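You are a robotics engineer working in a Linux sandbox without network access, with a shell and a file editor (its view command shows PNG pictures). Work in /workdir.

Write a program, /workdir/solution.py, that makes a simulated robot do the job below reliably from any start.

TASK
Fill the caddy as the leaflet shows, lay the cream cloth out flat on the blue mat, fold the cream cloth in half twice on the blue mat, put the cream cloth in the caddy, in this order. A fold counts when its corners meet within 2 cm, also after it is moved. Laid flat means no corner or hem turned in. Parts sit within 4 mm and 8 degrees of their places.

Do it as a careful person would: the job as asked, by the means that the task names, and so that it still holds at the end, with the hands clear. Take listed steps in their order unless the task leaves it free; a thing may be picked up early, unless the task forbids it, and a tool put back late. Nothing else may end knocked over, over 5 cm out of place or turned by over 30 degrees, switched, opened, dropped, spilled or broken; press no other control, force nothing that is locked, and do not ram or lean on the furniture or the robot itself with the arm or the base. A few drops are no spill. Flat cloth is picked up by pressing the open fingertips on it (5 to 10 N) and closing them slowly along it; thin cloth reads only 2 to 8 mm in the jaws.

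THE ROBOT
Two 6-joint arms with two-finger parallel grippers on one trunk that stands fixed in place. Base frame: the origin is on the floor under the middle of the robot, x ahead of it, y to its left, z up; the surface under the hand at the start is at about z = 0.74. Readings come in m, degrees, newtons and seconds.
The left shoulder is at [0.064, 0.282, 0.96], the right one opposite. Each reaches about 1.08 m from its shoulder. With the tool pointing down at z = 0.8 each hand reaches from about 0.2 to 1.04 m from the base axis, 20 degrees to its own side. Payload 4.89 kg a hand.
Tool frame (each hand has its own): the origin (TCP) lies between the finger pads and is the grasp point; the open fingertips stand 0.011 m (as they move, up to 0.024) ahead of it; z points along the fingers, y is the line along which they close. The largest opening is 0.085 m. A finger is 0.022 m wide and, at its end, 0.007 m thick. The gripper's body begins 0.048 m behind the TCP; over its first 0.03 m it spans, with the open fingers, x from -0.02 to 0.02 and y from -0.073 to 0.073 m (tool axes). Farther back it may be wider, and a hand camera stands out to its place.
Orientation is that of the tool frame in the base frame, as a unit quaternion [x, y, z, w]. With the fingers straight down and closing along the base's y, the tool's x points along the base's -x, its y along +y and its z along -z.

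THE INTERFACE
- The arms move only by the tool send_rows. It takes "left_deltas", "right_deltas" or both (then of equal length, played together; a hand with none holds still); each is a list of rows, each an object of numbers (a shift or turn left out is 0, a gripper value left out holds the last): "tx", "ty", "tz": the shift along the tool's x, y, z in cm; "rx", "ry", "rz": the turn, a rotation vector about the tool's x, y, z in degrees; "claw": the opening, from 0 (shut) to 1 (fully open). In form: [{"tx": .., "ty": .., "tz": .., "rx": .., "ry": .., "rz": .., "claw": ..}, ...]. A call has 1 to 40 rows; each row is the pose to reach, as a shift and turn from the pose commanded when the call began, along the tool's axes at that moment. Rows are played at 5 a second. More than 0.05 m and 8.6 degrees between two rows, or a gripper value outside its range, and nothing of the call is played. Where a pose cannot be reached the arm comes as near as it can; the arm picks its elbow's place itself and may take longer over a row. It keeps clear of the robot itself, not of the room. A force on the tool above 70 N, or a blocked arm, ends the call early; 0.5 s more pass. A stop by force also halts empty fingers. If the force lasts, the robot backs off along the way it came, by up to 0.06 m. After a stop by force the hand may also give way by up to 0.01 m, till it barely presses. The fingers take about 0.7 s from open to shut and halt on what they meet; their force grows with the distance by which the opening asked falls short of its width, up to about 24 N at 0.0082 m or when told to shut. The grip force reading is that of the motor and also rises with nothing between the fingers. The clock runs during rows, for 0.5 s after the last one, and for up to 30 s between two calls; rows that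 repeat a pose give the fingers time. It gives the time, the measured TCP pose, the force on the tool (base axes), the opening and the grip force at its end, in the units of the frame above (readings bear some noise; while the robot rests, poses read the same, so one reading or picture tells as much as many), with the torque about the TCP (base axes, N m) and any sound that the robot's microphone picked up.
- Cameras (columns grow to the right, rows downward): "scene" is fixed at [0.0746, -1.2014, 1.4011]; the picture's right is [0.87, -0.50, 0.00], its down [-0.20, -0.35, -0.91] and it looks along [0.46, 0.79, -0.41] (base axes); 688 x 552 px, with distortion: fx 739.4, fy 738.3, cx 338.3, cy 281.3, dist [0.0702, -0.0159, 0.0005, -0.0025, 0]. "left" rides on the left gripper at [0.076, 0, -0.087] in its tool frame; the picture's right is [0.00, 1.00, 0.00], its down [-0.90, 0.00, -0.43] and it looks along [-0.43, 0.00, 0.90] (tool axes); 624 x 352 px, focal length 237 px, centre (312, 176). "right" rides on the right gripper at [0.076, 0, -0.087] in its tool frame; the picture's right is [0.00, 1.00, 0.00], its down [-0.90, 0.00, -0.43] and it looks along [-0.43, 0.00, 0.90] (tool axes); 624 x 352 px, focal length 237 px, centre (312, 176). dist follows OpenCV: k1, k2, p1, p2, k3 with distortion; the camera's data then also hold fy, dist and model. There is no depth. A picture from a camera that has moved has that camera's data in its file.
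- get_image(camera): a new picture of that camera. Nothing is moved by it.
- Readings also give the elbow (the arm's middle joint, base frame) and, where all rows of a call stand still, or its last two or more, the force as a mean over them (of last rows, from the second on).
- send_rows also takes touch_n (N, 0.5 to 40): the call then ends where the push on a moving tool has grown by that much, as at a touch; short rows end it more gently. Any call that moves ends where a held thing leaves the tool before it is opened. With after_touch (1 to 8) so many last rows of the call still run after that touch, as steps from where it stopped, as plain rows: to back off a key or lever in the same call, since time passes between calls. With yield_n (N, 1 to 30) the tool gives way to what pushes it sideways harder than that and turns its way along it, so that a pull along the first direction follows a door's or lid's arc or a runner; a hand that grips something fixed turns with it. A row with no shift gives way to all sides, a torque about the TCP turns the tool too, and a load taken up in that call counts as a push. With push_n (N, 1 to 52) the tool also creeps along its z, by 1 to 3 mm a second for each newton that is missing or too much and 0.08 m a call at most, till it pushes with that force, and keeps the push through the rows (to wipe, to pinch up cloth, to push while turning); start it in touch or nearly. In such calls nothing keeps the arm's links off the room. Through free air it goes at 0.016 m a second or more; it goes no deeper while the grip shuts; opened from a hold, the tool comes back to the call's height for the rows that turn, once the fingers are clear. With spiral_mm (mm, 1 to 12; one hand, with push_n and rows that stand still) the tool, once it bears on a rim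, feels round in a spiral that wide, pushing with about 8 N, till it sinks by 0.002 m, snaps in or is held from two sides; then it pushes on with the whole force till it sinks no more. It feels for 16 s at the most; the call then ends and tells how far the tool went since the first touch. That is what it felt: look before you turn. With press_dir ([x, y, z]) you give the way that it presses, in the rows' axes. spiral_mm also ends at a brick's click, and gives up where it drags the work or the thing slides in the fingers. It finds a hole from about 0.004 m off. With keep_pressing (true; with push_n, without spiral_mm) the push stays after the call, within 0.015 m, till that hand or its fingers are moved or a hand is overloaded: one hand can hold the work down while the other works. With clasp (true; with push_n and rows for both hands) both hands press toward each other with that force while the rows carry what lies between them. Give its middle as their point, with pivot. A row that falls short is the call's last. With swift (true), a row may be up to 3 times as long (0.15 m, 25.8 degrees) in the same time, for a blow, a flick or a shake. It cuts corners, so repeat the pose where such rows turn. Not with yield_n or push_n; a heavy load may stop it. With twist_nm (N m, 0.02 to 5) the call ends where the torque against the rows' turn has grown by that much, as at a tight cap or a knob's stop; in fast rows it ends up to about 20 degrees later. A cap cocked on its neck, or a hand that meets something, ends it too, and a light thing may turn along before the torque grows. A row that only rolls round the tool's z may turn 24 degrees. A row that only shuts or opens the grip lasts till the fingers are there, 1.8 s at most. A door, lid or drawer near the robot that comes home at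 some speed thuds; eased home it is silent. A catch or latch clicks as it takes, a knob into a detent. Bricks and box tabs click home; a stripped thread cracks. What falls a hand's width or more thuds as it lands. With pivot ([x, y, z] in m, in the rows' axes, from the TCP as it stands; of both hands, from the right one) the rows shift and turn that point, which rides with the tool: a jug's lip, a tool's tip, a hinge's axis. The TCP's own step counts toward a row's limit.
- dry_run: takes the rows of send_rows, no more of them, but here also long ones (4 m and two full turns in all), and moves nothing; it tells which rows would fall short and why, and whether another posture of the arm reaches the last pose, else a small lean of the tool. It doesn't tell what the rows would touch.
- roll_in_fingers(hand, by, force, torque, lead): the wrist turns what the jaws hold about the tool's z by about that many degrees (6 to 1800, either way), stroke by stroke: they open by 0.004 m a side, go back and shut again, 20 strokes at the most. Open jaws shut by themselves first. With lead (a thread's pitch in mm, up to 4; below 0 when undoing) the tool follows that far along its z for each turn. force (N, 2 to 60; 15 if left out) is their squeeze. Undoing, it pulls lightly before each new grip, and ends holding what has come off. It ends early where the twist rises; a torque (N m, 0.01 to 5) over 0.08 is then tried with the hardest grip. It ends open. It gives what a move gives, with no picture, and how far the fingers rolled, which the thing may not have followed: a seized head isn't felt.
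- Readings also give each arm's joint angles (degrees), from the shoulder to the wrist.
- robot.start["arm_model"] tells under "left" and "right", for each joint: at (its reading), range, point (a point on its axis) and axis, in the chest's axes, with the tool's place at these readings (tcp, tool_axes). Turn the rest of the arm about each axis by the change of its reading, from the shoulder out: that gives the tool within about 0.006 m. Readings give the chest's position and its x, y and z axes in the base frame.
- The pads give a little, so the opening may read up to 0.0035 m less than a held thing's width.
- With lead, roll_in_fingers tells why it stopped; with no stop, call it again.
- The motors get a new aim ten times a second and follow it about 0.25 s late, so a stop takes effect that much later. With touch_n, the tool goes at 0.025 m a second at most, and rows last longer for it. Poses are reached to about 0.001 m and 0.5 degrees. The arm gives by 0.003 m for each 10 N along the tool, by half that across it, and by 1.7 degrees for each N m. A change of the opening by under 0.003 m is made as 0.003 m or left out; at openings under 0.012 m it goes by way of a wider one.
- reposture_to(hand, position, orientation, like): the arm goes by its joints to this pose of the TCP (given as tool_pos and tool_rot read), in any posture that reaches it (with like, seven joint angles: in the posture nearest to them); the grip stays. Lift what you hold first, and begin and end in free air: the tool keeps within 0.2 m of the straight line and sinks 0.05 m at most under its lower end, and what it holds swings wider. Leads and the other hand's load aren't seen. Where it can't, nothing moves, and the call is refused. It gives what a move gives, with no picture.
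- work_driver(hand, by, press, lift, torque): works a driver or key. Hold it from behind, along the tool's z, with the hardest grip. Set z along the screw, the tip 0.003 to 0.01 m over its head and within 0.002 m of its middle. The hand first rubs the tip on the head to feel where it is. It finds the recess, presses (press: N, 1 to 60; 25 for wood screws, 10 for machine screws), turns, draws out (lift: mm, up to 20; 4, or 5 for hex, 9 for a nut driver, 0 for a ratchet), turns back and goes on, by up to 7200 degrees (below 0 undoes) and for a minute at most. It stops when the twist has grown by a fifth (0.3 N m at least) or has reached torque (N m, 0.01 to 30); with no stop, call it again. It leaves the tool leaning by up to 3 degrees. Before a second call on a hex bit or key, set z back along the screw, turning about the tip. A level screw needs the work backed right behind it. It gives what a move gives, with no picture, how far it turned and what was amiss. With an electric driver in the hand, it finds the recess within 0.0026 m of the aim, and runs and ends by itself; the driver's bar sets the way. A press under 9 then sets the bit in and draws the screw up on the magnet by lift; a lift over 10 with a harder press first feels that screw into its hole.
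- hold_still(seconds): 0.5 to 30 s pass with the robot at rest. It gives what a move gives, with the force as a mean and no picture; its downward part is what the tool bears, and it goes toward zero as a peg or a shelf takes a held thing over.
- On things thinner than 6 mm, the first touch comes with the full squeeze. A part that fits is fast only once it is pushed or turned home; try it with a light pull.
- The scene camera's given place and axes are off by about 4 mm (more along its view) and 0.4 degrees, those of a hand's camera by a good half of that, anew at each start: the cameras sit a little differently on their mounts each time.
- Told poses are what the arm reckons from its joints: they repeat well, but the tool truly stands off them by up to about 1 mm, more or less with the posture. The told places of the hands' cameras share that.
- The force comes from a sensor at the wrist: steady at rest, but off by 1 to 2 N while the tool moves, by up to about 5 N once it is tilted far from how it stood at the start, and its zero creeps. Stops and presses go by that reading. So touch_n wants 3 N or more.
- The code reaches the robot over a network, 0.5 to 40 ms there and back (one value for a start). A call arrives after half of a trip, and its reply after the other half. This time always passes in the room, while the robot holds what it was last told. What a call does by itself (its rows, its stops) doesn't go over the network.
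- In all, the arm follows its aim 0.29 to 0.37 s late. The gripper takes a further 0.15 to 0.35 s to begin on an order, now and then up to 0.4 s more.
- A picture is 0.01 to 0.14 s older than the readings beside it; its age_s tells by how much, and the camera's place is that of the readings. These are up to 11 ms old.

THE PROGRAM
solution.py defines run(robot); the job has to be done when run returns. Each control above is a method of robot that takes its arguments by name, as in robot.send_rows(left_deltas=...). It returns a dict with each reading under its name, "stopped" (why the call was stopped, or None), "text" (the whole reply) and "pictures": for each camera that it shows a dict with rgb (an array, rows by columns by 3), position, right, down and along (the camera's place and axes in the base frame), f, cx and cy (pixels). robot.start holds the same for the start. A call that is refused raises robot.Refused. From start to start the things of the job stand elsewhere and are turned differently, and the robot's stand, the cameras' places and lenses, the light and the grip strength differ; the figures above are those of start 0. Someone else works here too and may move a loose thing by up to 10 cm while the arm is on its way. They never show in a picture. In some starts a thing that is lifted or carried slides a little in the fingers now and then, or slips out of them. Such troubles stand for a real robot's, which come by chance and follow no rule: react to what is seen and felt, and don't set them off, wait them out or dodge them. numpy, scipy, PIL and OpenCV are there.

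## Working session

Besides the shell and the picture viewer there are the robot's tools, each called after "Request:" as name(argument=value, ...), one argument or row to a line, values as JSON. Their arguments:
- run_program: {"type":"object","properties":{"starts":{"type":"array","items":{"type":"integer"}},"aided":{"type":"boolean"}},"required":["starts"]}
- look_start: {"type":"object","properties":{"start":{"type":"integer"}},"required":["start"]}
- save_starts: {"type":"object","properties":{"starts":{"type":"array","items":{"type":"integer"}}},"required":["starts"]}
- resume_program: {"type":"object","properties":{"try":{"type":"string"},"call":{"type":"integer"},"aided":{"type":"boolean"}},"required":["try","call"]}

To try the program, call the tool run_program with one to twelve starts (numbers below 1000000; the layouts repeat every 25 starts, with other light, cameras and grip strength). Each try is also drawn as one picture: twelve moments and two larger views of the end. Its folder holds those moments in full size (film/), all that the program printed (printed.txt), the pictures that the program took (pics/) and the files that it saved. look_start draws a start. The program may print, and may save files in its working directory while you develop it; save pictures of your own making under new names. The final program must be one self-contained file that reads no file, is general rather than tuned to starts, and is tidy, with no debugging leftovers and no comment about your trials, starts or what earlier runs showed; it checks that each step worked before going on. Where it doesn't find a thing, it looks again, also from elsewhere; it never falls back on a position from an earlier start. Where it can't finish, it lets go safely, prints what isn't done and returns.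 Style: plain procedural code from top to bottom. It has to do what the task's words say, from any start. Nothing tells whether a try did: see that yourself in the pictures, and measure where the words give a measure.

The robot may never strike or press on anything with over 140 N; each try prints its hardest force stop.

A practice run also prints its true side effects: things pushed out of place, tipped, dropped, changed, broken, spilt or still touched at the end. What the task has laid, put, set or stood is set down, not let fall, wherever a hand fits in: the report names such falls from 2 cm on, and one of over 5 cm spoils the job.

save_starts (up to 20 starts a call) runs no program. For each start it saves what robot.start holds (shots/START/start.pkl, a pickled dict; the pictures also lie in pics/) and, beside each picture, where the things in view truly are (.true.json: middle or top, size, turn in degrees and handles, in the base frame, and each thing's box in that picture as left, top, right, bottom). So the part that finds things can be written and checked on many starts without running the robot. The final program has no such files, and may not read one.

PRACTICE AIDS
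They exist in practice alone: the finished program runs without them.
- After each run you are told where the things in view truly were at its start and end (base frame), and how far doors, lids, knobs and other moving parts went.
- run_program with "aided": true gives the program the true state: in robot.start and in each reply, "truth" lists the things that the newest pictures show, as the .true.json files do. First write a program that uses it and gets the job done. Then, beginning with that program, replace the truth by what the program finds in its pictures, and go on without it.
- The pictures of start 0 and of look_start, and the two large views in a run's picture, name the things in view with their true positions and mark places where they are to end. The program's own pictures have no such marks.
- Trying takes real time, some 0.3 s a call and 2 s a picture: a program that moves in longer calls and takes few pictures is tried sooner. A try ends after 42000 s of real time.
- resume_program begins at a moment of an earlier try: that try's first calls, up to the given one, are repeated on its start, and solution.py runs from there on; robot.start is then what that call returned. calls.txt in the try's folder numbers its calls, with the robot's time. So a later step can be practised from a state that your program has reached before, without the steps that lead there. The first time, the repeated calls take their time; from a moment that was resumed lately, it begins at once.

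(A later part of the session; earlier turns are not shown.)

```bash
cd /workdir && cat src/50_parts.py
```

```text
# ---------------------------------------------------------------- the survey

def first_found(what, find, hand, views):
    """Looks from one view after the other till find sees the thing."""
    for place, rot in views:
        found = find(look_from(hand, np.array(place), rot))
        if found is not None:
            return found
    raise Trouble(f'the {what} was not found')


def locate_caddy():
    x, y = S['mat'][:2] + (0, -0.35)
    views = [((x + 0.04, y + dy, 1.04), down(0, lean)) for dy, lean in ((0, -20), (0.1, -20), (-0.05, -5))]
    S['caddy'] = first_found('caddy', lambda pic: find_caddy(pic, (x, y), 0.17, np.arange(-30, 31, 3)), 'right', views)
    S['parts'].update({part.name: (seat_of(part), Rot.identity()) for part in PARTS[:S['filled']]})


def calibrate(hand, outline, place, rot, slack, views):
    """Finds how a camera sits on its mount from views of a known thing. Gives that thing's pose, or None."""
    views = [(within_reach(hand, place + rot.apply(shift), axes), axes, FULL_OPEN) for shift, axes in views]
    send(hand, *views[0])
    pics = []
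    for view in views:
        move({hand: [view] * 2})
        pics.append(look(hand))
    place, rot, mount, share = fit_edges(pics, outline, place, rot, slack, mount_slack=(0.003, 0.3), reach=9)
    log('calibrated', hand, mount[:3] * 1000, np.degrees(mount[3:]), share, place)
    if share > 0.6:
        S['mount'][hand] = mount
        return place, rot


def locate_mat():
    views = [((x, y, 1.06), down(0, -20)) for x, y in ((0.72, -0.15), (0.65, -0.25), (0.78, -0.05))]
    S['mat'] = first_found('mat', find_mat, 'right', views)


def locate_edge():
    x, y = S['mat'][:2]
    views = [((x - 0.1, y + dy, z), down(0, -20)) for dy, z in ((-0.06, 0.92), (-0.12, 0.98), (0, 1.02))]
    S['edge'] = first_found("table's edge", find_edge, 'right', views)
    log('edge', S['edge'] - x)


def locate_cloth():
    x, y = S['mat'][:2]
    views = [((x + dx, y + dy, 1.02), down(0, -20)) for dx, dy in ((-0.02, 0.33), (0, 0.1), (0.1, 0.4))]
    S['cloth'] = first_found('cloth', cloth_outline, 'left', views)


def note_parts(pic, parts, fallen=False):
    for part in parts:
        found = find_part(pic, part, fallen=fallen) if part.name not in S['parts'] else None
        if found is not None:
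            S['parts'][part.name] = found
            log('  saw', part.name, found[0], found[1].apply(UP))


def table_views():
    """Views that between them show the whole table from several sides."""
    views = [('left', 0.06, 0.36, 0, 0), ('left', 0.10, 0.27, 0, 15), ('left', 0.08, 0.44, -20, 15),
             ('left', 0.02, 0.42, 0, -20), ('right', 0.04, 0, 0, -10), ('right', 0.04, -0.35, 0, -10),
             ('left', 0.12, 0.25, 45, 10), ('left', 0.12, 0.48, -45, 10), ('right', 0.06, -0.5, 0, 15),
             ('right', 0.06, 0, 0, 20)]
    return [(hand, at(S['mat'][:2] + (x, y), 1.04), down(yaw, lean)) for hand, x, y, yaw, lean in views]


def survey():
    """Finds the mat, the caddy, the leaflet and the parts."""
    move({hand: [(at(pose(hand)[0], 1.06), None, FULL_OPEN), (np.array([0.65, 0.27 * side, 1.06]), down(), FULL_OPEN)]
          for hand, side in HANDS.items()})
    locate_mat()
    for _ in range(3):
        locate_caddy()
        caddy = calibrate('right', caddy_outline, *S['caddy'], (0.005, 0.005, 0, 0, 0, 2),
                          [((0.06, 0, 0.22), down(0, -15)), ((0.11, -0.02, 0.15), down(-60)), ((0.13, 0, 0.14), down()),
                           ((0.11, 0.03, 0.15), down(90)), ((0.11, 0.02, 0.15), down(135))])
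        if caddy:
            S['caddy'] = caddy
            break
    else:
        raise Trouble('the camera could not be set true on the caddy')
    locate_mat()
    locate_edge()
    x, y = S['mat'][:2]
    S['leaflet'] = first_found('leaflet', find_leaflet, 'right',
                               [((x + 0.03, y + dy, 1.02), down(0, 15)) for dy in (-0.05, 0.08, -0.15)])
    log('mat', S['mat'], 'leaflet', S['leaflet'][0], heading(S['leaflet'][1].apply((1, 0, 0))))
    calibrate('left', mat_outline, S['mat'], Rot.identity(), (0.0007, 0.0007, 0, 0, 0, 0),
              [((0, 0.05, 0.24), down(0, -20)), ((0, 0.02, 0.19), down(-90, -10)), ((0, 0.02, 0.19), down(-45, 5))])
    locate_cloth()
    for hand, place, rot in table_views()[:4]:
        if len(S['parts']) < len(PARTS):
            note_parts(look_from(hand, place, rot), PARTS)


# ---------------------------------------------------------------- filling the caddy

def search(part):
    """Looks for a part from view after view, whether it stands or lies."""
    views = table_views()
    views.sort(key=lambda view: np.linalg.norm(view[1][:2] - S['lost_at'][:2]) if 'lost_at' in S else 0)
    for hand, place, rot in views:
        note_parts(look_from(hand, place, rot), [part], fallen=True)
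        if part.name in S['parts']:
            return True
    return False


def gap_for(part):
    return 2 * part.radius + 0.024


def plan_grip(part, place, rot):
    """The hand and the pose with which to take a part, and the step that this grip allows next.

    The best grip is within reach, clear of the rest, and as nearly along the part as can be."""
    axis = rot.apply(UP)
    points = hand_points(gap_for(part))
    if stands(rot):
        grips = [(place + axis * part.grip, down(yaw, lean), abs(lean) * 2e-4 + abs(yaw - 45) * 1e-5)
                 for yaw in range(-120, 121, 15) for lean in (0, 15, 30, 40, -15, -30)]
    else:
        tcp = place + axis * min(part.grip, part.height - 0.02)
        tcp[2] = max(tcp[2], floor_at(tcp) + 0.026)
        grips = [(tcp + UP * abs(roll) * 4e-4, down(heading(-sign * axis), sign * lean, roll),
                  (40 - lean + 2 * abs(roll)) * 5e-4 + sign * 1e-3)
                 for sign in (-1, 1) if abs(heading(-sign * axis)) < 130
                 for lean, roll in [(40, 0), (25, 0), *product((0, -20, -35), (0, -12, 12))]]
    plans = []
    for hand in HANDS:
        for tcp, axes, cost in grips:
            reach = min(reach_left(hand, tcp + UP * rise, axes) for rise in (0, 0.145))
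            room = clearance(tcp + axes.apply(points) + UP * np.array([0, 0.05, 0.1])[:, None, None], part)
            along = -axes.apply(UP) @ axis
            direct = hand == 'right' and along > 0.99 and tcp[1] < S['mat'][1] + MAT_HALF[1]
            if reach > 0 and (direct or hand == 'left' or tcp[1] < S['mat'][1]):
                merit = 2 * min(reach, 0.015) + min(room, 0.02) - cost + 0.01 * direct
                step = insert if direct else stand_on_mat if along > 0.3 else lay_on_mat
                plans.append((merit, hand, tcp, axes, step))
    if not plans:
        raise Trouble(f'the {part.name} is out of reach')
    return max(plans, key=itemgetter(0))[1:]


def pick_up(part):
    """Takes hold of a part after a close look at it. Gives the step that the grip allows next."""
    for _ in range(5):
        place, rot = S['parts'].pop(part.name)
        S['lost_at'] = middle = middle_of(part, place, rot)
        hand, tcp, axes, step = plan_grip(part, place, rot)
        log('  grip', hand, step.__name__, tcp, 'z', axes.apply(UP), 'yaw', heading(axes.apply((0, 1, 0))) - 90)
        top = max(p[2] for p in (place, place + rot.apply(UP * part.height))) + 0.05
        send(hand, at(tcp, max(top, tcp[2] + 0.06)), axes, gap_for(part))
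        pic = look(hand)
        found = find_part(pic, part, near=middle, fallen=True)
        if found is None:
            raise Trouble(f'the {part.name} is no longer there')
        if part is STOPPER and under_cloth(pic, found[0]):
            uncover(0)
            raise Trouble('the cloth lay on the stopper')
        shift = middle_of(part, *found) - middle
        log('  close', found[0], 'shift', shift, 'axis', found[1].apply(UP), truth_of(part, *found))
        if np.linalg.norm(shift) < 0.012 and found[1].apply(UP) @ rot.apply(UP) > 0.98:
            break
        S['parts'][part.name] = found
    else:
        raise Trouble(f'the {part.name} is seen at a new place each time')
    tcp = tcp + shift
    move({hand: [(at(tcp, pose(hand)[0][2] - 0.02), axes, None)]})
    if move({hand: [(tcp, axes, None)]}, step=0.02, touch_n=8):
        raise Trouble(f'the fingers met something on the way to the {part.name}')
    play({hand: stay(hand, ROLL_GRIP * (part is ROLL), 4)})
    log('  width', width(hand), reading(hand, 'finger_force'))
    if not holds_part(hand) or width(hand) > 2 * part.radius + 0.004:
        raise Trouble(f'the {part.name} is not in the fingers')
    middle, axis, closing = middle_of(part, *found), found[1].apply(UP), axes.apply((0, 1, 0))
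    middle -= closing * (closing @ (middle - pose(hand)[0]))
    rot = Rot.align_vectors([axis - closing * (closing @ axis)], [axis])[0] * found[1]
    hold(hand, part, middle - rot.apply(UP * part.height / 2), rot)
    return step


def holds_part(hand):
    return width(hand) > 0.012 and reading(hand, 'finger_force') > 1.5


def hold(hand, part, place, rot):
    """Notes how the part sits in the hand."""
    tcp, axes = pose(hand)
    S['held'] = hand, part, axes.inv().apply(place - tcp), axes.inv() * rot


def held_pose():
    hand, _, place, rot = S['held']
    tcp, axes = pose(hand)
    return tcp + axes.apply(place), axes * rot


def look_at_held():
    """Corrects how the part sits in the hand from a new picture; gives that picture with the part blanked."""
    hand, part = S['held'][:2]
    pic = look(hand)
    found = find_held(pic, part, pose(hand), *held_pose())
    if not holds_part(hand):
        raise Trouble(f'the {part.name} is no longer in the fingers')
    if found is None: log('  NOT SEEN in hand')  # DEV
    found = found or held_pose()
    log('  held', (found[0] - held_pose()[0]) * 1000, found[1].apply(UP), truth_of(part, *found))
    hold(hand, part, *found)
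    return without(pic, part, *found)


def upright_at(foot, yaw=None):
    """The waypoint at which the held part stands upright with its foot at a place."""
    hand, _, place, _ = S['held']
    axes = Rot.align_vectors([UP], [held_pose()[1].apply(UP)])[0] * pose(hand)[1]
    if yaw is not None:
        axes = turn('z', yaw + 90 - heading(axes.apply((0, 1, 0)))) * axes
    return foot - axes.apply(place), axes, None


def carry(foot, yaw):
    """Carries the held part, upright, to just over a place; it goes only as high as it has to."""
    hand, part = S['held'][:2]
    start, front = held_pose()[0], S['mat'][0] + 0.16
    for rise in np.arange(0.02, 0.15, 0.025):
        z = max(start[2] + rise, foot[2])
        feet = [at(start, z), at((min(start[0], front), start[1]), z), at(foot, z)]
        way = [upright_at(feet[0]), upright_at(feet[1]), upright_at(feet[2], yaw), upright_at(foot, yaw)]
        points = [np.linspace(a + circle((0, 0, 0), part.radius, 8), b + circle((0, 0, 0), part.radius, 8), 30)
                  for a, b in zip(feet, feet[1:])]
        points += [np.linspace(*[tcp + axes.apply(hand_points(2 * part.radius)) for tcp, axes, _ in leg], 30)
                   for leg in zip(way, way[1:3])]
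        if min(clearance(p[2:], part) for p in points) > 0.012:
            break
    log('  carry', rise)
    if not stands(held_pose()[1]):
        way.insert(0, (pose(hand)[0] + UP * 0.055, None, None))
    move({hand: way}, step=0.03)


def let_go():
    hand, part = S['held'][:2]
    S['parts'][part.name] = held_pose()
    del S['held']
    tcp, axes = pose(hand)
    move({hand: stay(hand, gap_for(part)) + [(at(tcp, max(tcp[2] + 0.06, 0.9)), axes, None)]}, step=0.025)


def clear_the_mat_for(hand):
    other = 'left' if hand == 'right' else 'right'
    move({other: way_to(other, at((0.6, S['mat'][1] + 0.02 + 0.38 * HANDS[other]), 0.98), down(), FULL_OPEN)})


def stand_on_mat():
    """Stands the held part on the middle of the mat, where both hands reach it."""
    hand, part = S['held'][:2]
    foot = S['mat'] + (0, 0.02, 0)
    now = heading(pose(hand)[1].apply((0, 1, 0))) - 90
    yaws = sorted(range(-120, 121, 15), key=lambda yaw: abs((yaw - now + 180) % 360 - 180))

    def merit(yaw):
        tcp, axes, _ = upright_at(foot, yaw)
        return (min(reach_left(hand, tcp + UP * 0.1, axes), 0.01)
                + min(clearance(tcp + axes.apply(hand_points(gap_for(part))), part), 0.03))

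    yaw = max(yaws, key=merit)
    clear_the_mat_for(hand)
    carry(foot + UP * 0.02, yaw)
    look_at_held()
    move({hand: [upright_at(foot + UP * 0.008)]})
    if not move({hand: [upright_at(foot - UP * 0.015)]}, step=0.003, touch_n=3):
        raise Trouble(f'the {part.name} did not meet the mat')
    log('  set', held_pose()[0] - foot)
    let_go()
    S['parts'][part.name] = at(S['parts'][part.name][0], MAT_Z), Rot.identity()


def lay_on_mat():
    """Lays the held part on the mat with its top toward the robot, where a grip that can stand it up is in reach."""
    hand, part = S['held'][:2]
    (tcp, axes), axis = pose(hand), held_pose()[1].apply(UP)
    goal = at(S['mat'][:2] + (-0.06, 0.02), tcp[2] + 0.015)
    twists = [turn('z', yaw + 90 - heading(axes.apply((0, 1, 0)))) for yaw in range(-120, 121, 15)]
    axes = max(twists, key=lambda twist: min(reach_left(hand, goal + UP * 0.12, twist * axes), 0.01)
               - 0.01 * max(twist.apply(axis)[0], -0.5) - 0.001 * twist.magnitude()) * axes
    for height in (0.8, 0.85, 0.9):
        way = way_to(hand, goal, axes, None, height)
        if clearance(np.linspace(way[0][0], way[2][0], 30)[:, None] + circle(-0.026 * UP, 0.1, 24), part) > 0.012:
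            break
    clear_the_mat_for(hand)
    move({hand: way}, step=0.03)
    if not move({hand: [(goal - UP * 0.03, None, None)]}, step=0.003, touch_n=3):
        raise Trouble(f'the {part.name} did not meet the mat')
    log('  laid', height, held_pose()[0], held_pose()[1].apply(UP))
    let_go()


def aim_at_seat(part):
    """Looks at the held part and at its seat; gives the place of the seat, or None if the caddy has been moved."""
    pic = look_at_held()
    for seated in PARTS[:min(S['filled'], 3)]:
        pic = without(pic, seated, seat_of(seated), Rot.identity())
    place, rot, _, share = fit_edges([pic], caddy_outline, *S['caddy'], (0.002, 0.002, 0, 0, 0, 0.5), reach=7)
    log('  caddy', (place - S['caddy'][0]) * 1000, share, truth_of(None, place, rot))
    if share < 0.55:
        return None
    S['caddy'] = place, rot
    if part is STOPPER:
        place, rot, _, share = fit_edges([pic], part_outline(ROLL), seat_of(ROLL), Rot.identity(),
                                         (0.003, 0.003, 0, 0, 0, 0), reach=9)
        log('  roll', (place - seat_of(ROLL)) * 1000, share, truth_of(ROLL, place, rot))
        return at(place, seat_of(part)[2]) if share > 0.4 else None
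    return seat_of(part)


def push_home(seat):
    """Pushes on the held part, giving way sideways, for as long as it sinks toward its seat."""
    for _ in range(8):
        before = pose('right')[0][2]
        play({'right': stay('right', None, 6)}, push_n=10, yield_n=1.5)
        log('  push', held_pose()[0] - seat, reading('right', 'contact_force'), reading('right', 'torque'))
        if before - pose('right')[0][2] < 0.001 or held_pose()[0][2] < seat[2]:
            break
    move({'right': [(pose('right')[0] + UP * 0.0003 * reading('right', 'contact_force')[2], None, None)]})


def insert():
    """Puts the part in the right hand into its seat, aiming from over the caddy's plain floor."""
    part = S['held'][1]
    mouth = TABLE_Z + part.mouth
    beside = S['caddy'][1].apply((-0.075, -0.2 * part.seat[1], 0))
    carry(at(seat_of(part) + beside, mouth + 0.015), 90)
    for miss in [np.zeros(3)] * 2 + list(circle((0, 0, 0), 0.001, 4)[:4]):
        move({'right': [upright_at(at(seat_of(part) + beside, mouth + 0.015))]}, step=0.02)
        seat = aim_at_seat(part)
        if seat is None:
            stand_on_mat()
            locate_caddy()
            raise Trouble('the caddy has been moved')
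        move({'right': [upright_at(at(seat + miss, mouth + rise)) for rise in (0.015, 0.008)]}, step=0.02)
        touched = move({'right': [upright_at(seat + miss - UP * 0.012)]}, step=0.004, touch_n=6)
        above = held_pose()[0][2] - seat[2]
        log('  down', touched, above, reading('right', 'contact_force'), reading('right', 'torque'))
        if touched and above > 0.003:
            push_home(seat)
        if touched and held_pose()[0][2] - seat[2] < 0.003 + 0.4 * (mouth - seat[2]):
            let_go()
            return
        move({'right': [(pose('right')[0] + UP * (mouth + 0.012 - held_pose()[0][2]), None, None)]}, step=0.01)
    stand_on_mat()
    raise Trouble(f'the {part.name} does not go in')


def free_hands():
    """Sets down what is held, opens the hands and lifts them apart."""
    if 'held' in S:
        hand = S['held'][0]
        S['lost_at'] = pose(hand)[0]
        if holds_part(hand):
            move({hand: [(at(pose(hand)[0], TABLE_Z + 0.02), None, None)]}, step=0.004, touch_n=4)
        del S['held']
    elif S['filled'] == len(PARTS):
        lower_cloth()
    low = {hand: (pose(hand)[0], min(width(hand) + 0.024, FULL_OPEN)) for hand in HANDS if pose(hand)[0][2] < 0.92}
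    if low:
        apart = 0.08 * (len(low) - 1)
        move({hand: stay(hand, opening) + [(at(tcp + (0, share * apart * HANDS[hand], 0), z), None, opening)
                                           for share, z in ((0.1, tcp[2] + 0.02), (1, 0.93))]
              for hand, (tcp, opening) in low.items()}, step=0.025)


def uncover(sweep):
    """Draws the cloth off the stopper, the only part low enough to lie under it; by sweep along y if it is hidden."""
    locate_cloth()
    low, high = S['cloth'].min(0), S['cloth'].max(0)
    start, shift = (low + high) / 2, np.array([0, sweep])
    for x, y, _ in colour_spots(look('left'), STOPPER)[:1]:
        if np.linalg.norm(S['cloth'] - (x, y), axis=1).min() < 0.03:
            way = np.array([(-1, 0), (0, 1), (0, -1)])[np.argmin([high[0] - x, y - low[1], high[1] - y])]
            start, shift = (x, y) + 0.09 * way, 0.045 * way
    log('  uncover', start, shift, cloth_report())
    drag({'left': (start, down())}, {'left': shift})
    S['lost_at'] = at(start - shift, TABLE_Z)
    locate_cloth()
    log('  uncovered', cloth_report())


def put_in_caddy(part):
    sweeps = iter((-0.07, -0.07, 0.14, 0.07, 0.07))
    for _ in range(12):
        try:
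            if part.name not in S['parts'] and not search(part):
                if part is STOPPER:
                    uncover(next(sweeps, 0))
                raise Trouble(f'the {part.name} was not found')
            step = pick_up(part)
            step()
            if step is not insert:
                continue
            move({'right': [(pose('right')[0] + (0, -0.02, 0.02), None, FULL_OPEN)]})
            if is_seated(look('right'), part):
                S['parts'][part.name] = seat_of(part), Rot.identity()
                log('  in', truth_of(part, seat_of(part), Rot.identity()))
                return
            del S['parts'][part.name]
        except Trouble as trouble:
            print('Trying again:', trouble)
            log('TROUBLE', trouble, [pose(h)[0] for h in HANDS])
            free_hands()
            S['troubles'] = S.get('troubles', 0) + 1  # DEV
            if S['troubles'] > 4: raise  # DEV
    raise Trouble(f'the {part.name} could not be put in')


def fill_caddy():
    for part in PARTS:
        log('PART', part.name)
        put_in_caddy(part)
        S['filled'] += 1
```

```bash
cd /workdir && cat src/60_cloth.py src/90_run.py; cat dev/c5.py
```

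```text
# ---------------------------------------------------------------- handling cloth

def fingertips(hand, tip, rot, opening):
    """The waypoint that sets the fingertips down on a place. The hand tilts in the pads' plane if it has to reach."""
    ways = []
    for tilt in (0, 5, -5, 10, -10, 15, -15, 20, -20, 25, -25, 30, -30, 35, -35):
        axes = rot * turn('y', tilt)
        place = tip - axes.apply(UP * ahead(opening)) + UP * 0.011 * abs(axes.apply((1, 0, 0))[2])
        ways.append((min(reach_left(hand, place, axes), 0.012), place, axes))
    return *max(ways, key=itemgetter(0))[1:], opening


def tip_of(hand):
    tcp, axes = pose(hand)
    return tcp + axes.apply(UP * ahead(width(hand)))


def cloth_floor(xy):
    """The height of flat cloth under a fingertip at this place."""
    return 0.001 + (MAT_Z if on_mat(xy, 0.012) else TABLE_Z)


def press(spots, opening, force):
    """Presses fingertips on the cloth; spots gives a place and a rotation for each hand."""
    goals = {hand: fingertips(hand, at(xy, cloth_floor(xy)), rot, opening) for hand, (xy, rot) in spots.items()}
    room = min(clearance(place + rot.apply(hand_points(opening))) for place, rot, _ in goals.values())
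    if room < 0.003 or len(spots) > 1 and np.linalg.norm(spots['left'][0] - spots['right'][0]) < 0.175:
        raise Trouble('there is no room for the hands at the cloth')
    high, low, touching = ({hand: (place + UP * rise, rot, opening) for hand, (place, rot, _) in goals.items()}
                           for rise in (0.06, 0.035, 0.003))
    together(high)
    play({hand: stay(hand, opening, 2) for hand in spots})
    together(low)
    together(touching, step=0.005, touch_n=7)
    for share in (0.6, 0.6, 0.6, 0.5, 0.4, 0.3):
        play({hand: stay(hand, opening) for hand in spots}, push_n=force)
        log('  press', [(tip_of(h)[2], reading(h, 'contact_force')[2]) for h in spots])
        if all(reading(hand, 'contact_force')[2] > share * force for hand in spots):
            return
    raise Trouble('the fingertips did not meet the cloth')


def holds_cloth(hand):
    return THINNEST < width(hand) < 0.014 and reading(hand, 'finger_force') > 1.5


def check_hold(hands):
    log('  hold?', [(width(h), reading(h, 'finger_force')) for h in hands])
    if not all(holds_cloth(hand) for hand in hands):
        raise Trouble('the cloth is not in the fingers')


def shut(hands):
    """Shuts the fingers and eases them off the ground, whose friction keeps them from gripping fully."""
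    play({hand: stay(hand, 0, 1) for hand in hands})
    log('  shut', [(width(h), reading(h, 'finger_force')) for h in hands])
    play({hand: [(pose(hand)[0] + UP * 0.003, pose(hand)[1], 0)] * 6 for hand in hands})
    check_hold(hands)


def pinch(spots):
    """Pinches up a ridge of cloth with each hand."""
    press(spots, PINCH, 7)
    play({hand: sum((stay(hand, opening, 1) for opening in (0.027, 0.020, 0.0135)), []) + stay(hand, 0.007, 4)
          for hand in spots}, push_n=7)
    shut(spots)


def lower_cloth():
    """Lowers cloth that hangs in either hand onto the table, well away from its edge."""
    tips = [tip_of(hand) for hand in HANDS if holds_cloth(hand) and tip_of(hand)[2] > 0.81]
    if tips:
        x, _, z = np.mean(tips, 0)
        shifts = [(max(S['edge'] + 0.13 - x, 0), 0, rise) for rise in (0, 0.785 - z)]
        move({hand: [(within_reach(hand, pose(hand)[0] + shift, pose(hand)[1], 0), None, None) for shift in shifts]
              for hand in HANDS}, step=0.02)


def drag(spots, shifts, force=4):
    """Presses shut fingertips on the cloth and draws them along, but never from the table against the mat's edge."""
    press({hand: (xy, fingertips(hand, at(xy + shifts[hand], TABLE_Z), rot, 0)[1])
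           for hand, (xy, rot) in spots.items()}, 0, force)
    goals = {}
    for hand in spots:
        way = np.linspace(0, 1, 30)[:, None] * at(shifts[hand], 0)
        blocked = on_mat(tip_of(hand) + way, 0.013) & ~on_mat(tip_of(hand), 0.009)
        goals[hand] = [(pose(hand)[0] + way[max(np.argmax(blocked) - 1, 0) if blocked.any() else -1], None, None)]
    move(goals, step=0.008, push_n=force)
    move({hand: [(pose(hand)[0] + UP * 0.04, None, None)] for hand in spots})


def side_by_side(x, y, z, spread, lean=0.0, opening=0.0):
    """Waypoints for both hands, closing along x with their cameras outward."""
    return {hand: fingertips(hand, at((x, y + side * spread / 2), z), turn('y', -lean) * down(-90 * side), opening)
            for hand, side in HANDS.items()}


def together(*stages, **options):
    """Takes the hands through stages, each of which holds a waypoint for each hand."""
    return move({hand: [stage[hand] for stage in stages] for hand in stages[0]}, **options)


def see_cloth(middle):
    """The cloth's outline from both hands' cameras."""
    views = side_by_side(middle[0], middle[1], 0.93, 0.2, opening=FULL_OPEN)
    move({hand: way_to(hand, *view) for hand, view in views.items()})
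    outline = cloth_outline(*[look(hand) for hand in HANDS])
    if outline is None:
        raise Trouble('the cloth is not where it was')
    S['cloth'] = outline
    log('  cloth', area_of(outline), cloth_report(corners_of(outline)))
    return outline


# ---------------------------------------------------------------- laying the cloth flat

def stretch(outline):
    """Draws the far corners of a crumpled or pleated cloth away from the rest and from each other."""
    corners = corners_of(outline)
    x = corners[[0, 3], 0].mean() + CLOTH_SIZE[0] + 0.005
    y = S['mat'][1] - CLOTH_SIZE[1] / 2 if on_mat(corners[2], -0.01) else corners[1, 1] + 0.005
    x, y = np.minimum((x, y), S['mat'][:2] + (0.15, 0.23))
    goals = {'right': (x, y), 'left': (x, y + CLOTH_SIZE[1])}
    starts = {'right': corners[1], 'left': corners[2]}
    near_caddy = min(y, corners[1, 1]) < S['mat'][1] - 0.1
    spots = {hand: (starts[hand] - (0.014, 0.02 * side), down(-90 if near_caddy else -90 * side))
             for hand, side in HANDS.items()}
    drag(spots, {hand: goals[hand] - starts[hand] for hand in HANDS}, 6)


def lay_out(outline):
    """Hangs the cloth from its far corners and draws it onto the mat. Slanted fingers keep its hem turned out."""
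    inset = 0.04
    _, right, left, _ = corners_of(outline)
    along = unit(left - right)
    outward = np.array([along[1], -along[0]])
    spots, full = {}, CLOTH_SIZE[1] - 0.003
    for (hand, side), corner in zip(HANDS.items(), (left, right)):
        for margin in (0.024, 0.03, 0.018, 0.036, 0.042, 0.048, 0.054):
            spots[hand] = corner - outward * inset - along * side * margin, down(heading(outward) - 90 * side)
            if on_mat(spots[hand][0], 0.014) == on_mat(spots[hand][0], -0.006):
                break
        full -= margin
    pinch(spots)
    (x, y), spread = np.mean([tip_of(hand) for hand in HANDS], 0)[:2], np.linalg.norm(tip_of('left') - tip_of('right'))
    full, hang = min(full, spread + 0.03), CLOTH_SIZE[0] - inset - PINCH / 2
    near, middle = S['mat'][:2] - (0.137, 0)
    together({hand: (pose(hand)[0] + UP * 0.03, None, 0) for hand in HANDS},
             side_by_side(x - 0.06, y, 0.77 + hang, min(spread, full)),
             side_by_side(near - 0.03, middle, 0.77 + hang, full), step=0.035)
    log('  hang', [(width(h), reading(h, 'finger_force')) for h in HANDS], cloth_report())
    end = near + hang + 0.02
    together(*[side_by_side(x, middle, z, full, lean) for x, z, lean in
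               ((near - 0.02, MAT_Z + hang, 0), (end - 0.08, 0.805, 22), (end, 0.779, 45))], step=0.025)
    together(side_by_side(end - 0.003, middle, 0.756, full, 45), step=0.006)
    slip_off(HANDS)


def smooth(outline):
    """Draws the near corners toward the robot, which pulls out the ridges that the pinches have left."""
    corners = dict(zip(HANDS, corners_of(outline)[[3, 0]]))
    apart = np.clip((CLOTH_SIZE[1] + 0.003 - np.linalg.norm(corners['left'] - corners['right'])) / 2, 0.001, 0.015)
    drag({hand: (corners[hand] + (0.04, -0.03 * side), down(-90 * side)) for hand, side in HANDS.items()},
         {hand: np.array([S['mat'][0] - 0.168 - corners[hand][0], apart * side]) for hand, side in HANDS.items()})


def is_flat(outline, tolerance):
    """Whether the cloth lies on the mat with its full length and breadth along every line across it."""
    corners = corners_of(outline)
    lacks = []
    for size, (a, b, c, d) in zip(CLOTH_SIZE, (corners, corners[[0, 3, 2, 1]])):
        for share in np.linspace(0.07, 0.93, 9):
            start, end = a + share * (d - a), b + share * (c - b)
            ends = [edge_at(outline, (start + end) / 2, sign * unit(end - start)) for sign in (-1, 1)]
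            lacks.append(size - np.linalg.norm(ends[1] - ends[0]))
        lacks += [size - np.linalg.norm(b - a), size - np.linalg.norm(c - d)]
    log('  lacks', np.round(np.array(lacks) * 1000).astype(int))
    return on_mat(corners).all() and max(np.abs(lacks)) < tolerance


def lay_flat(outline):
    corners = corners_of(outline)
    if (on_mat(corners).all() or area_of(outline) < 0.65 * CLOTH_SIZE.prod()
            or np.linalg.norm(corners[2] - corners[1]) < CLOTH_SIZE[1] - 0.045):
        stretch(outline)
        outline = see_cloth(S['mat'] if on_mat(corners).all() else outline.mean(0) + (0.05, 0.04))
        if is_flat(outline, 0.0095):
            return outline
    lay_out(outline)
    smooth(see_cloth(S['mat']))
    return see_cloth(S['mat'])


# ---------------------------------------------------------------- folding the cloth

def first_fold(outline):
    """Lifts the cloth by its middle line and lays it down doubled, its near end just over the table's edge."""
    corners = corners_of(outline)
    middle = corners.mean(0)
    along = unit(corners[1:3].mean(0) - middle)
    ends = [edge_at(outline, middle, sign * along) - sign * 0.018 * along for sign in (-1, 1)]
    hands = sorted(HANDS, key=lambda hand: reach_left(hand, at(ends[1], 0.8), down()))
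    together({hand: fingertips(hand, at(end + (0, 0.1 * HANDS[hand]), 0.9), down(), PINCH)
              for hand, end in zip(hands, ends)})
    pinch({hand: (end, down(heading(along))) for hand, end in zip(hands, ends)})
    log('  mid', hands, cloth_report(), [tip_of(h) - S['mat'] for h in hands])
    hang, spread = (CLOTH_SIZE[1] - PINCH) / 2, np.linalg.norm(tip_of('left') - tip_of('right'))
    start = min(-0.1 - 0.6 * max(S['mat'][0] - 0.7, 0), S['mat'][1])
    end = start + hang + 0.02

    def crease_at(y, z, roll=0, opening=0.0):
        near = np.array([S['edge'] + 0.018 - OVERHANG, y, z])
        return {hand: fingertips(hand, tip, down(0, 0, roll), opening)
                for hand, tip in zip(hands, (near, near + turn('z', 1.5).apply((spread, 0, 0))))}

    together({hand: fingertips(hand, at(tip_of(hand), 0.76 + hang), down(), 0) for hand in hands},
             crease_at(start - 0.03, 0.76 + hang), step=0.03)
    log('  hang', [(width(h), reading(h, 'finger_force')) for h in HANDS], cloth_report())
    together(crease_at(start - 0.01, MAT_Z + hang), crease_at(end - 0.05, 0.79, -15), crease_at(end, 0.753, -30),
             step=0.015)
    log('  laid', cloth_report())
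    together(*[crease_at(y, z, -30, 0.015) for y, z in [(end, 0.753)] * 2 + [(end + 0.025, 0.785)]], step=0.015)
    together({hand: fingertips(hand, at(tip_of(hand) + (-0.02, 0.09 * side, 0), 0.86), down(), 0.015)
              for hand, side in HANDS.items()}, step=0.03)
    return see_cloth((S['edge'] + 0.125, end - hang / 2))


def flatwise(tips, z, lean, opening=0.0, yaw=0.0):
    """Waypoints that put the nearer finger's tip of one hand, or of the left and the right one, at their places."""
    ways = {}
    for (hand, tip), side in zip(tips.items(), (1, -1)):
        rot = turn('z', yaw) * turn('y', -lean) * turn('x', -6 * side * (len(tips) - 1)) * down(-90 * side)
        ways[hand] = at(tip, z) + rot.apply((0, side * opening / 2, -ahead(opening))), rot, opening
    return ways


def scoop(ys, x, z):
    """Takes the cloth's overhanging end by its faces, at a y for each hand. The tips end x beyond the edge, at z."""
    def end_at(x, z, opening, lean=SCOOP_LEAN, apart=0.0):
        return flatwise({hand: (S['edge'] + x, y + apart * HANDS[hand]) for hand, y in ys.items()}, z, lean, opening)

    together(end_at(-0.05, 0.84, 0.07, 20, 0.04), end_at(-0.03, 0.76, 0.07), end_at(-0.03, 0.714, 0.07))
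    together(*[end_at(-0.003, 0.714, 0.07)] * 2, step=0.012)
    together(end_at(-0.003, 0.732, 0.055), end_at(-0.003, z - 0.001, 0.04),
             *[end_at(x, z, opening) for opening in (0.04, 0.03, 0.02, 0.01, 0.006, 0.006, 0.006)], step=0.008)
    play({hand: stay(hand, 0, 1) for hand in ys})
    log('  scooped', cloth_report())
    check_hold(ys)


def second_fold(outline):
    """Hangs the doubled cloth from one end, lays the other at the mat's near edge and folds back onto that."""
    near = corners_of(outline)[0]
    crease = edge_at(outline, near + (0.03, 0.08), np.array([0, 1.0]))
    grips = {'left': crease[1] - 0.018, 'right': near[1] + 0.017}
    scoop(grips, 0.008, 0.749)
    hang, end = CLOTH_SIZE[0] - 0.018, np.array([S['mat'][0] - MAT_HALF[0], near[1]])

    def held_at(x, height, lean, slant=0.0):
        tips = {hand: at(end, 0) + turn('z', slant).apply((x, y - near[1], 0)) for hand, y in grips.items()}
        return flatwise(tips, MAT_Z + height, lean, 0, slant)

    def folded_back(angles, slant=0.0):
        return [held_at(0.027 + 0.115 * (1 + np.cos(a)), 0.009 + 0.09 * np.sin(a), np.degrees(a) / 2 - 45, slant)
                for a in np.radians(angles)]

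    together(held_at(-0.01, 0.09, 15), held_at(0, hang + 0.02, 0), step=0.02)
    log('  hang', cloth_report())
    together(held_at(0.005, hang - 0.005, 0), held_at(0.095, hang - 0.055, 0), held_at(0.21, 0.11, 0), step=0.015)
    end = end + (0.012, 0)
    together(*folded_back(range(90, 151, 15)), step=0.015)
    seen = cloth_outline(look('right'))
    if seen is not None:
        end = seen[np.argmax(seen @ (-1, -1) - (np.linalg.norm(seen - end, axis=1) > 0.05))]
    slant = np.clip(heading((0.2, near[1] + 0.004 - end[1])), -6, 6)  # The lower half seldom lies quite square.
    log('  end', end - S['mat'][:2], slant, cloth_report())
    together(*folded_back((165, 180), slant), step=0.01)
    log('  placed', cloth_report())
    slip_off(HANDS)
    return see_cloth(end + (0.07, 0.085))


def slip_off(hands):
    """Opens the fingers a little and draws them back off the cloth's end."""
    move({hand: [(pose(hand)[0] + UP * rise - pose(hand)[1].apply(UP * back), None, 0.015)
                 for back, rise in [(0, 0.002)] * 3 + [(0.035, 0.002), (0.035, 0.05)]] for hand in hands}, step=0.015)


# ---------------------------------------------------------------- putting the cloth in the caddy

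def rake(crease, shift):
    """Pushes the twice folded cloth toward the robot by its crease. Slanted fingers keep it from rolling up."""
    def behind(x, z):
        return fingertips('right', at(crease + (x + 0.003, 0), MAT_Z + z), down(0, 32), FULL_OPEN)

    send('right', *behind(0.024, 0.06))
    move({'right': [behind(0.024, 0.01), behind(0.024, 0.002)]}, step=0.02)
    move({'right': [behind(-shift, 0.002)]}, step=0.008)
    log('  pushed', shift, reading('right', 'contact_force'), cloth_report())
    move({'right': [behind(0.03 - shift, 0.01), behind(0.04 - shift, 0.06)]}, step=0.02)


def take_folded(outline, inset):
    """Pushes the folded cloth till its open side is just over the table's edge, and takes all four layers there."""
    corners = corners_of(outline)
    crease = np.mean([edge_at(outline, corners.mean(0) + (0, side * 0.046), np.array([1.0, 0])) for side in (-1, 1)], 0)
    gap, least = corners[0, 0] - S['edge'], 0.0175
    shift = gap + least + 0.004 if gap > 0.01 else 0
    for _ in range(6):
        rake(crease, shift)
        pic = look_from('right', np.array([S['edge'] + 0.01, corners[0, 1] + 0.04, 0.9]), down(90, -20))
        outline = cloth_outline(pic)
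        if outline is None:
            break
        y = corners_of(outline)[0, 1] + inset
        overhang = overhang_in(pic, y)
        log('  overhang', overhang, cloth_report())
        if overhang < -0.02:
            break
        if overhang > least:
            scoop({'right': y}, 0.001, 0.744)
            if width('right') > 0.0024:
                return np.array([S['edge'] + 0.001, y])
            slip_off(['right'])
            least += 0.003
        shift += np.clip(least + 0.003 - overhang, 0, 0.022)
    raise Trouble("the folded cloth could not be taken at the table's edge")


def tow(grip, inset):
    """Draws the held cloth, corners first so that neither side catches, over the caddy's wall and into the bin."""
    place, rot = S['caddy']
    middle, pivot = place + rot.apply(BIN_MIDDLE), np.array([0.085, 0.1 - inset, 0])
    together(*[flatwise({'right': at(grip, 0) + pivot - turn('z', yaw).apply(pivot) - (0, yaw * 0.0005, 0)},
                        0.755, SCOOP_LEAN - yaw / 10, 0, yaw) for yaw in range(0, 41, 10)], step=0.015)
    log('  turned', tip_of('right') - middle, cloth_report())
    before = rot.inv().apply(tip_of('right') - middle)[1] - 0.02
    way = ((-0.005, 0.28, 0.755, 38, 40), (0, 0.22, 0.775, 38, 40), (0.005, 0.17, 0.795, 38, 40),
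           (0.01, 0.09, 0.795, 38, 40), (0.01, 0.04, 0.785, 36, 38), (0.01, -0.01, 0.772, 35, 33),
           (0.005, -0.045, 0.76, 35, 26), (0.001, -0.068, 0.753, 35, 22))
    together(*[flatwise({'right': middle + rot.apply((x, y, 0))}, z, lean, 0, yaw + heading(rot.apply((1, 0, 0))))
               for x, y, z, lean, yaw in way if y < before], step=0.015)
    log('  laid', width('right'), cloth_report())
    check_hold(['right'])
    slip_off(['right'])


def stow(outline):
    inset = 0.025
    locate_caddy()
    tow(take_folded(outline, inset), inset)
    place, rot = S['caddy']
    pic = look_from('right', place + rot.apply(BIN_MIDDLE + (0.02, 0, 0.17)), down(0, -20))
    log('  END', cloth_report())
    if not lies_in_bin(pic):
        raise Trouble('the cloth is not in the bin')


def folds_in(outline, tolerance):
    """How often the cloth has been folded, by the size of its outline; None if it is neither flat nor neatly folded."""
    size = np.sort(cv2.minAreaRect(np.float32(outline))[1])
    log('  size', size * 1000, area_of(outline) / size.prod())
    if is_flat(outline, tolerance):
        return 0
    for folds, neat in ((1, (0.178, 0.272)), (2, (0.142, 0.176))):
        if (np.abs(size - neat) < 0.028).all() and area_of(outline) > 0.82 * size.prod():
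            return folds


def fold_and_stow():
    """Takes the cloth through its steps. After each, the cloth's outline tells which one is due."""
    steps, outline = [lay_flat, first_fold, second_fold, stow], None
    for attempt in range(14):
        try:
            if outline is None:
                locate_cloth()
                outline = see_cloth(S['cloth'].mean(0) + (0.03, 0))
            folds = folds_in(outline, 0.0095 + 0.0005 * attempt)
            S['done'] = 0 if folds is None or folds > S['done'] else folds + 1
            step = steps[S['done']]
            log('STEP', step.__name__)
            S['steps'] = S.get('steps', 0) + 1  # DEV
            if S['steps'] > 9: return  # DEV
            outline = step(outline)
            if step is stow:
                S['done'] += 1
                return
        except Trouble as trouble:
            print('Trying again:', trouble)
            log('TROUBLE', trouble, [pose(h)[0] for h in HANDS])
            free_hands()
            outline = None
    raise Trouble('the cloth could not be folded and put away')


# ---------------------------------------------------------------- the job

def run(robot):
    S.clear()
    S.update(robot=robot, now=robot.start, mount={hand: np.zeros(6) for hand in HANDS}, parts={}, filled=0, done=0)
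    try:
        survey()
        fill_caddy()
        fold_and_stow()
    except Exception as trouble:
        import traceback; log('GAVE UP', traceback.format_exc())  # DEV
        print('Stopped:', trouble)
    try:
        free_hands()
    except Trouble as trouble:
        print('The hands could not be lifted clear:', trouble)
    left = [f'put the {part.name} in the caddy' for part in PARTS[S['filled']:]] + CLOTH_STEPS[S['done']:]
    print('Not done: ' + '; '.join(left) if left else 'Done.')

# topples far parts away from the robot, then puts them in; no cloth steps
def topple(part):
    place, _ = S['parts'][part.name]
    if place[0] < 0.76: return
    best = None
    pref = [0, 40, -40, 80, -80][(int(os.getcwd().split('start')[-1]) + PARTS.index(part)) % 5]
    for h in range(-90, 91, 10):
        d = turn('z', h).apply((1, 0, 0))
        body = place + d * np.linspace(0.02, part.height + 0.04, 8)[:, None, None] + circle((0, 0, 0.02), part.radius, 8)
        for lean in (0, 20, 35):
            rot = down(h, lean) if abs(h) < 50 else down(0, lean)
            a, b = (place + UP * (part.height - 0.012) + d * s - rot.apply(UP * 0.024) for s in (-part.radius - 0.025, 0.045))
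            room = min(clearance(body, part), clearance(np.array([p + rot.apply(hand_points(0)) for p in (a, b)]), part))
            if room > 0.02 and min(reach_left('left', p + UP * 0.05, rot) for p in (a, b)) > 0.005 and body[..., 0].max() < S['mat'][0] + 0.4:
                m = -abs(h - pref) - lean * 0.1
                if best is None or m > best[0]: best = m, h, a, b, rot
    if best is None: return
    _, h, a, b, rot = best
    send('left', a + UP * 0.05, rot, 0)
    play({'left': stay('left', 0, 4)})
    try:
        move({'left': [(a, None, None), (b, None, None), (b + UP * 0.06, None, None)]}, step=0.012)
    except Trouble as t:
        log('topple trouble', t)
    log('TOPPLED', part.name, h)
    S['lost_at'] = place
    del S['parts'][part.name]
def run(robot):
    S.clear()
    S.update(robot=robot, now=robot.start, mount={hand: np.zeros(6) for hand in HANDS}, parts={}, filled=0, done=0)
    survey()
    for part in PARTS[:4]:
        log('PART', part.name)
        topple(part)
        S['troubles'] = 0
        try:
            put_in_caddy(part)
        except Trouble as t:
            print('FAILED', part.name, t); return
        S['filled'] += 1
    print('four in')
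```

```bash
cd /workdir && cp -r src dev/src_ctx17 && python3 dev/build.py dev dev/c5.py && cat dev/build.py dev/g.sh
```

```text
1728 lines
"""build.py dev [extra files replacing 90_run] | build.py final"""
import glob, sys, re, ast
files = sorted(glob.glob('/workdir/src/*.py'))
if sys.argv[1] == 'dev':
    s = ''.join(open(f).read() for f in files + ['/workdir/dev/devlog.py'] + sys.argv[2:])
else:
    s = ''.join(open(f).read() for f in files)
    drop = set()
    for n in ast.walk(ast.parse(s)):
        if isinstance(n, ast.Expr) and isinstance(n.value, ast.Call) and getattr(n.value.func, 'id', '') == 'log':
            drop |= set(range(n.lineno, n.end_lineno + 1))
    s = ''.join(l for k, l in enumerate(s.splitlines(True), 1) if k not in drop and '# DEV' not in l)
compile(s, 'solution.py', 'exec')
open('/workdir/solution.py', 'w').write(s)
print(len(s.splitlines()), 'lines')
#!/bin/bash
# g.sh RUN regex [starts]: compact log lines
r=$1; re=$2; shift 2
for d in runs/${r}_start*; do s=${d##*start}; [ $# -gt 0 ] && ! [[ " $* " == *" $s "* ]] && continue
echo "== $s"; grep -E "$re" $d/log.txt | sed -E 's/array\(([^)]*)\)/\1/g; s/np.float64\(([^)]*)\)/\1/g; s/, /,/g; s/ +/ /g; s/ open [0-9.]+//; s/top 0\./top /; s/\[ /[/g; s/\. / /g; s/\.\]/]/g; s/ seen-true.*//' | cut -c1-${W:-200}; done
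```

Request:
run_program(
  starts=[401,402,409,418],
  aided=true,
)

```text
start 401: the program ran to its end; ended at 411 s after 200 calls; force stops 0; side effects: none; picture: runs/109_start401/film.png
truly, at the start (base frame, m): blue starch bottle middle [0.764, 0.367, 0.803], turned 92.0 degrees; yellow stain stick middle [0.902, 0.242, 0.786], turned 147.0 degrees; round clothes brush middle [0.96, 0.225, 0.793], turned -110.0 degrees; green lint roll middle [0.907, 0.462, 0.79], turned 139.0 degrees; orange stopper middle [0.849, 0.361, 0.752], turned -87.0 degrees; cream cloth middle [0.571, 0.369, 0.739], its own corners [[0.441, 0.545, 0.711], [0.441, 0.204, 0.714], [0.708, 0.199, 0.746], [0.704, 0.54, 0.741]], 99% lying open; blue mat top [0.675, -0.005, 0.744], turned -90.0 degrees; caddy top [0.623, -0.375, 0.744], turned -90.0 degrees; caddy middle [0.66, -0.375, 0.772], turned -90.0 degrees; leaflet middle [1.024, -0.075, 0.873], turned -96.0 degrees
truly, at the end (base frame, m): blue starch bottle middle [0.768, -0.282, 0.808], turned 162.0 degrees; yellow stain stick middle [0.768, -0.341, 0.791], turned 153.0 degrees; round clothes brush middle [0.768, -0.402, 0.798], turned -51.0 degrees; green lint roll middle [0.771, -0.466, 0.795], turned -169.0 degrees; orange stopper middle [0.849, 0.361, 0.752], turned -87.0 degrees; cream cloth middle [0.571, 0.369, 0.739], its own corners [[0.441, 0.545, 0.711], [0.441, 0.204, 0.714], [0.708, 0.199, 0.746], [0.704, 0.54, 0.741]], 99% lying open; blue mat top [0.675, -0.005, 0.744], turned -90.0 degrees; caddy top [0.623, -0.375, 0.744], turned -90.0 degrees; caddy middle [0.66, -0.375, 0.772], turned -90.0 degrees
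Trying again: stopped in row 5 (left hand): the held thing left the tool; the commanded pose is now the measured one
Trying again: the lint roll did not meet the mat
four in

start 402: the program ran to its end; ended at 71 s after 42 calls; force stops 0; side effects: none; picture: runs/109_start402/film.png
truly, at the start (base frame, m): blue starch bottle middle [0.777, 0.313, 0.803], turned -34.0 degrees; yellow stain stick middle [0.881, 0.375, 0.786], turned 103.0 degrees; round clothes brush middle [0.865, 0.235, 0.793], turned -140.0 degrees; green lint roll middle [1.036, 0.256, 0.79], turned 7.0 degrees; orange stopper middle [0.704, 0.453, 0.752], turned 163.0 degrees; cream cloth middle [0.638, 0.274, 0.752], its own corners [[0.55, 0.393, 0.743], [0.557, 0.166, 0.741], [0.689, 0.156, 0.741], [0.715, 0.388, 0.741]], 41% lying open; blue mat top [0.725, -0.055, 0.744], turned -90.0 degrees; caddy top [0.673, -0.425, 0.744], turned -90.0 degrees; caddy middle [0.71, -0.425, 0.772], turned -90.0 degrees; leaflet middle [1.06, -0.077, 0.873], turned -89.0 degrees
truly, at the end (base frame, m): blue starch bottle middle [0.854, 0.303, 0.761], turned -97.0 degrees; yellow stain stick middle [0.881, 0.375, 0.786], turned 103.0 degrees; round clothes brush middle [0.865, 0.232, 0.793], turned -140.0 degrees; green lint roll middle [1.036, 0.256, 0.79], turned 7.0 degrees; orange stopper middle [0.704, 0.453, 0.752], turned 163.0 degrees; cream cloth middle [0.638, 0.274, 0.752], its own corners [[0.55, 0.393, 0.743], [0.557, 0.166, 0.741], [0.689, 0.156, 0.741], [0.715, 0.388, 0.741]], 41% lying open; blue mat top [0.725, -0.055, 0.744], turned -90.0 degrees; caddy top [0.673, -0.425, 0.744], turned -90.0 degrees; caddy middle [0.71, -0.425, 0.772], turned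 -90.0 degrees; leaflet middle [1.06, -0.077, 0.873], turned -89.0 degrees
Trying again: the left hand fell short of its goal
FAILED starch bottle the left hand fell short of its goal

start 409: the program ran to its end; ended at 351 s after 176 calls; force stops 0; side effects: none; picture: runs/109_start409/film.png
truly, at the start (base frame, m): blue starch bottle middle [0.924, 0.105, 0.803], turned -161.0 degrees; yellow stain stick middle [0.784, 0.079, 0.786], turned 73.0 degrees; round clothes brush middle [0.828, 0.219, 0.793], turned -81.0 degrees; green lint roll middle [0.817, 0.144, 0.79], turned 40.0 degrees; orange stopper middle [0.915, 0.241, 0.752], turned -5.0 degrees; cream cloth middle [0.639, 0.214, 0.74], its own corners [[0.511, 0.404, 0.741], [0.489, 0.065, 0.719], [0.758, 0.03, 0.745], [0.791, 0.369, 0.741]], 100% lying open; blue mat top [0.725, -0.155, 0.744], turned -90.0 degrees; caddy top [0.673, -0.525, 0.744], turned -90.0 degrees; caddy middle [0.71, -0.525, 0.772], turned -90.0 degrees; leaflet middle [1.049, -0.188, 0.873], turned -94.0 degrees
truly, at the end (base frame, m): blue starch bottle middle [0.817, -0.432, 0.808], turned -156.0 degrees; yellow stain stick middle [0.818, -0.491, 0.791], turned -174.0 degrees; round clothes brush middle [0.818, -0.552, 0.798], turned -120.0 degrees; green lint roll middle [0.821, -0.616, 0.795], turned -162.0 degrees; orange stopper middle [0.915, 0.241, 0.752], turned -5.0 degrees; cream cloth middle [0.639, 0.214, 0.74], its own corners [[0.511, 0.404, 0.741], [0.489, 0.065, 0.719], [0.758, 0.03, 0.745], [0.791, 0.369, 0.741]], 100% lying open; blue mat top [0.725, -0.155, 0.744], turned -90.0 degrees; caddy top [0.673, -0.525, 0.744], turned -90.0 degrees; caddy middle [0.71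, -0.525, 0.772], turned -90.0 degrees
four in

start 418: the program ran to its end; ended at 440 s after 212 calls; force stops 0; side effects: none; picture: runs/109_start418/film.png
truly, at the start (base frame, m): blue starch bottle middle [0.941, 0.138, 0.803], turned 56.0 degrees; yellow stain stick middle [0.891, 0.354, 0.786], turned -137.0 degrees; round clothes brush middle [0.9, 0.267, 0.793], turned 124.0 degrees; green lint roll middle [0.96, 0.354, 0.79], turned 3.0 degrees; orange stopper middle [0.848, 0.174, 0.752], turned -172.0 degrees; cream cloth middle [0.667, 0.247, 0.739], its own corners [[0.544, 0.43, 0.715], [0.547, 0.09, 0.698], [0.795, 0.07, 0.745], [0.809, 0.411, 0.741]], 96% lying open; blue mat top [0.775, -0.105, 0.744], turned -90.0 degrees; caddy top [0.723, -0.475, 0.744], turned -90.0 degrees; caddy middle [0.76, -0.475, 0.772], turned -90.0 degrees
truly, at the end (base frame, m): blue starch bottle middle [0.868, -0.381, 0.808], turned 81.0 degrees; yellow stain stick middle [0.869, -0.44, 0.791], turned -100.0 degrees; round clothes brush middle [0.868, -0.501, 0.798], turned 42.0 degrees; green lint roll middle [0.872, -0.566, 0.795], turned 145.0 degrees; orange stopper middle [0.848, 0.174, 0.752], turned -172.0 degrees; cream cloth middle [0.667, 0.247, 0.739], its own corners [[0.544, 0.43, 0.715], [0.547, 0.09, 0.698], [0.795, 0.07, 0.745], [0.809, 0.411, 0.741]], 96% lying open; blue mat top [0.775, -0.105, 0.744], turned -90.0 degrees; caddy top [0.723, -0.475, 0.744], turned -90.0 degrees; caddy middle [0.76, -0.475, 0.772], turned -90.0 degrees
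Trying again: the fingers met something on the way to the stain stick
Trying again: the fingers met something on the way to the clothes brush
Trying again: the fingers met something on the way to the clothes brush
four in
```

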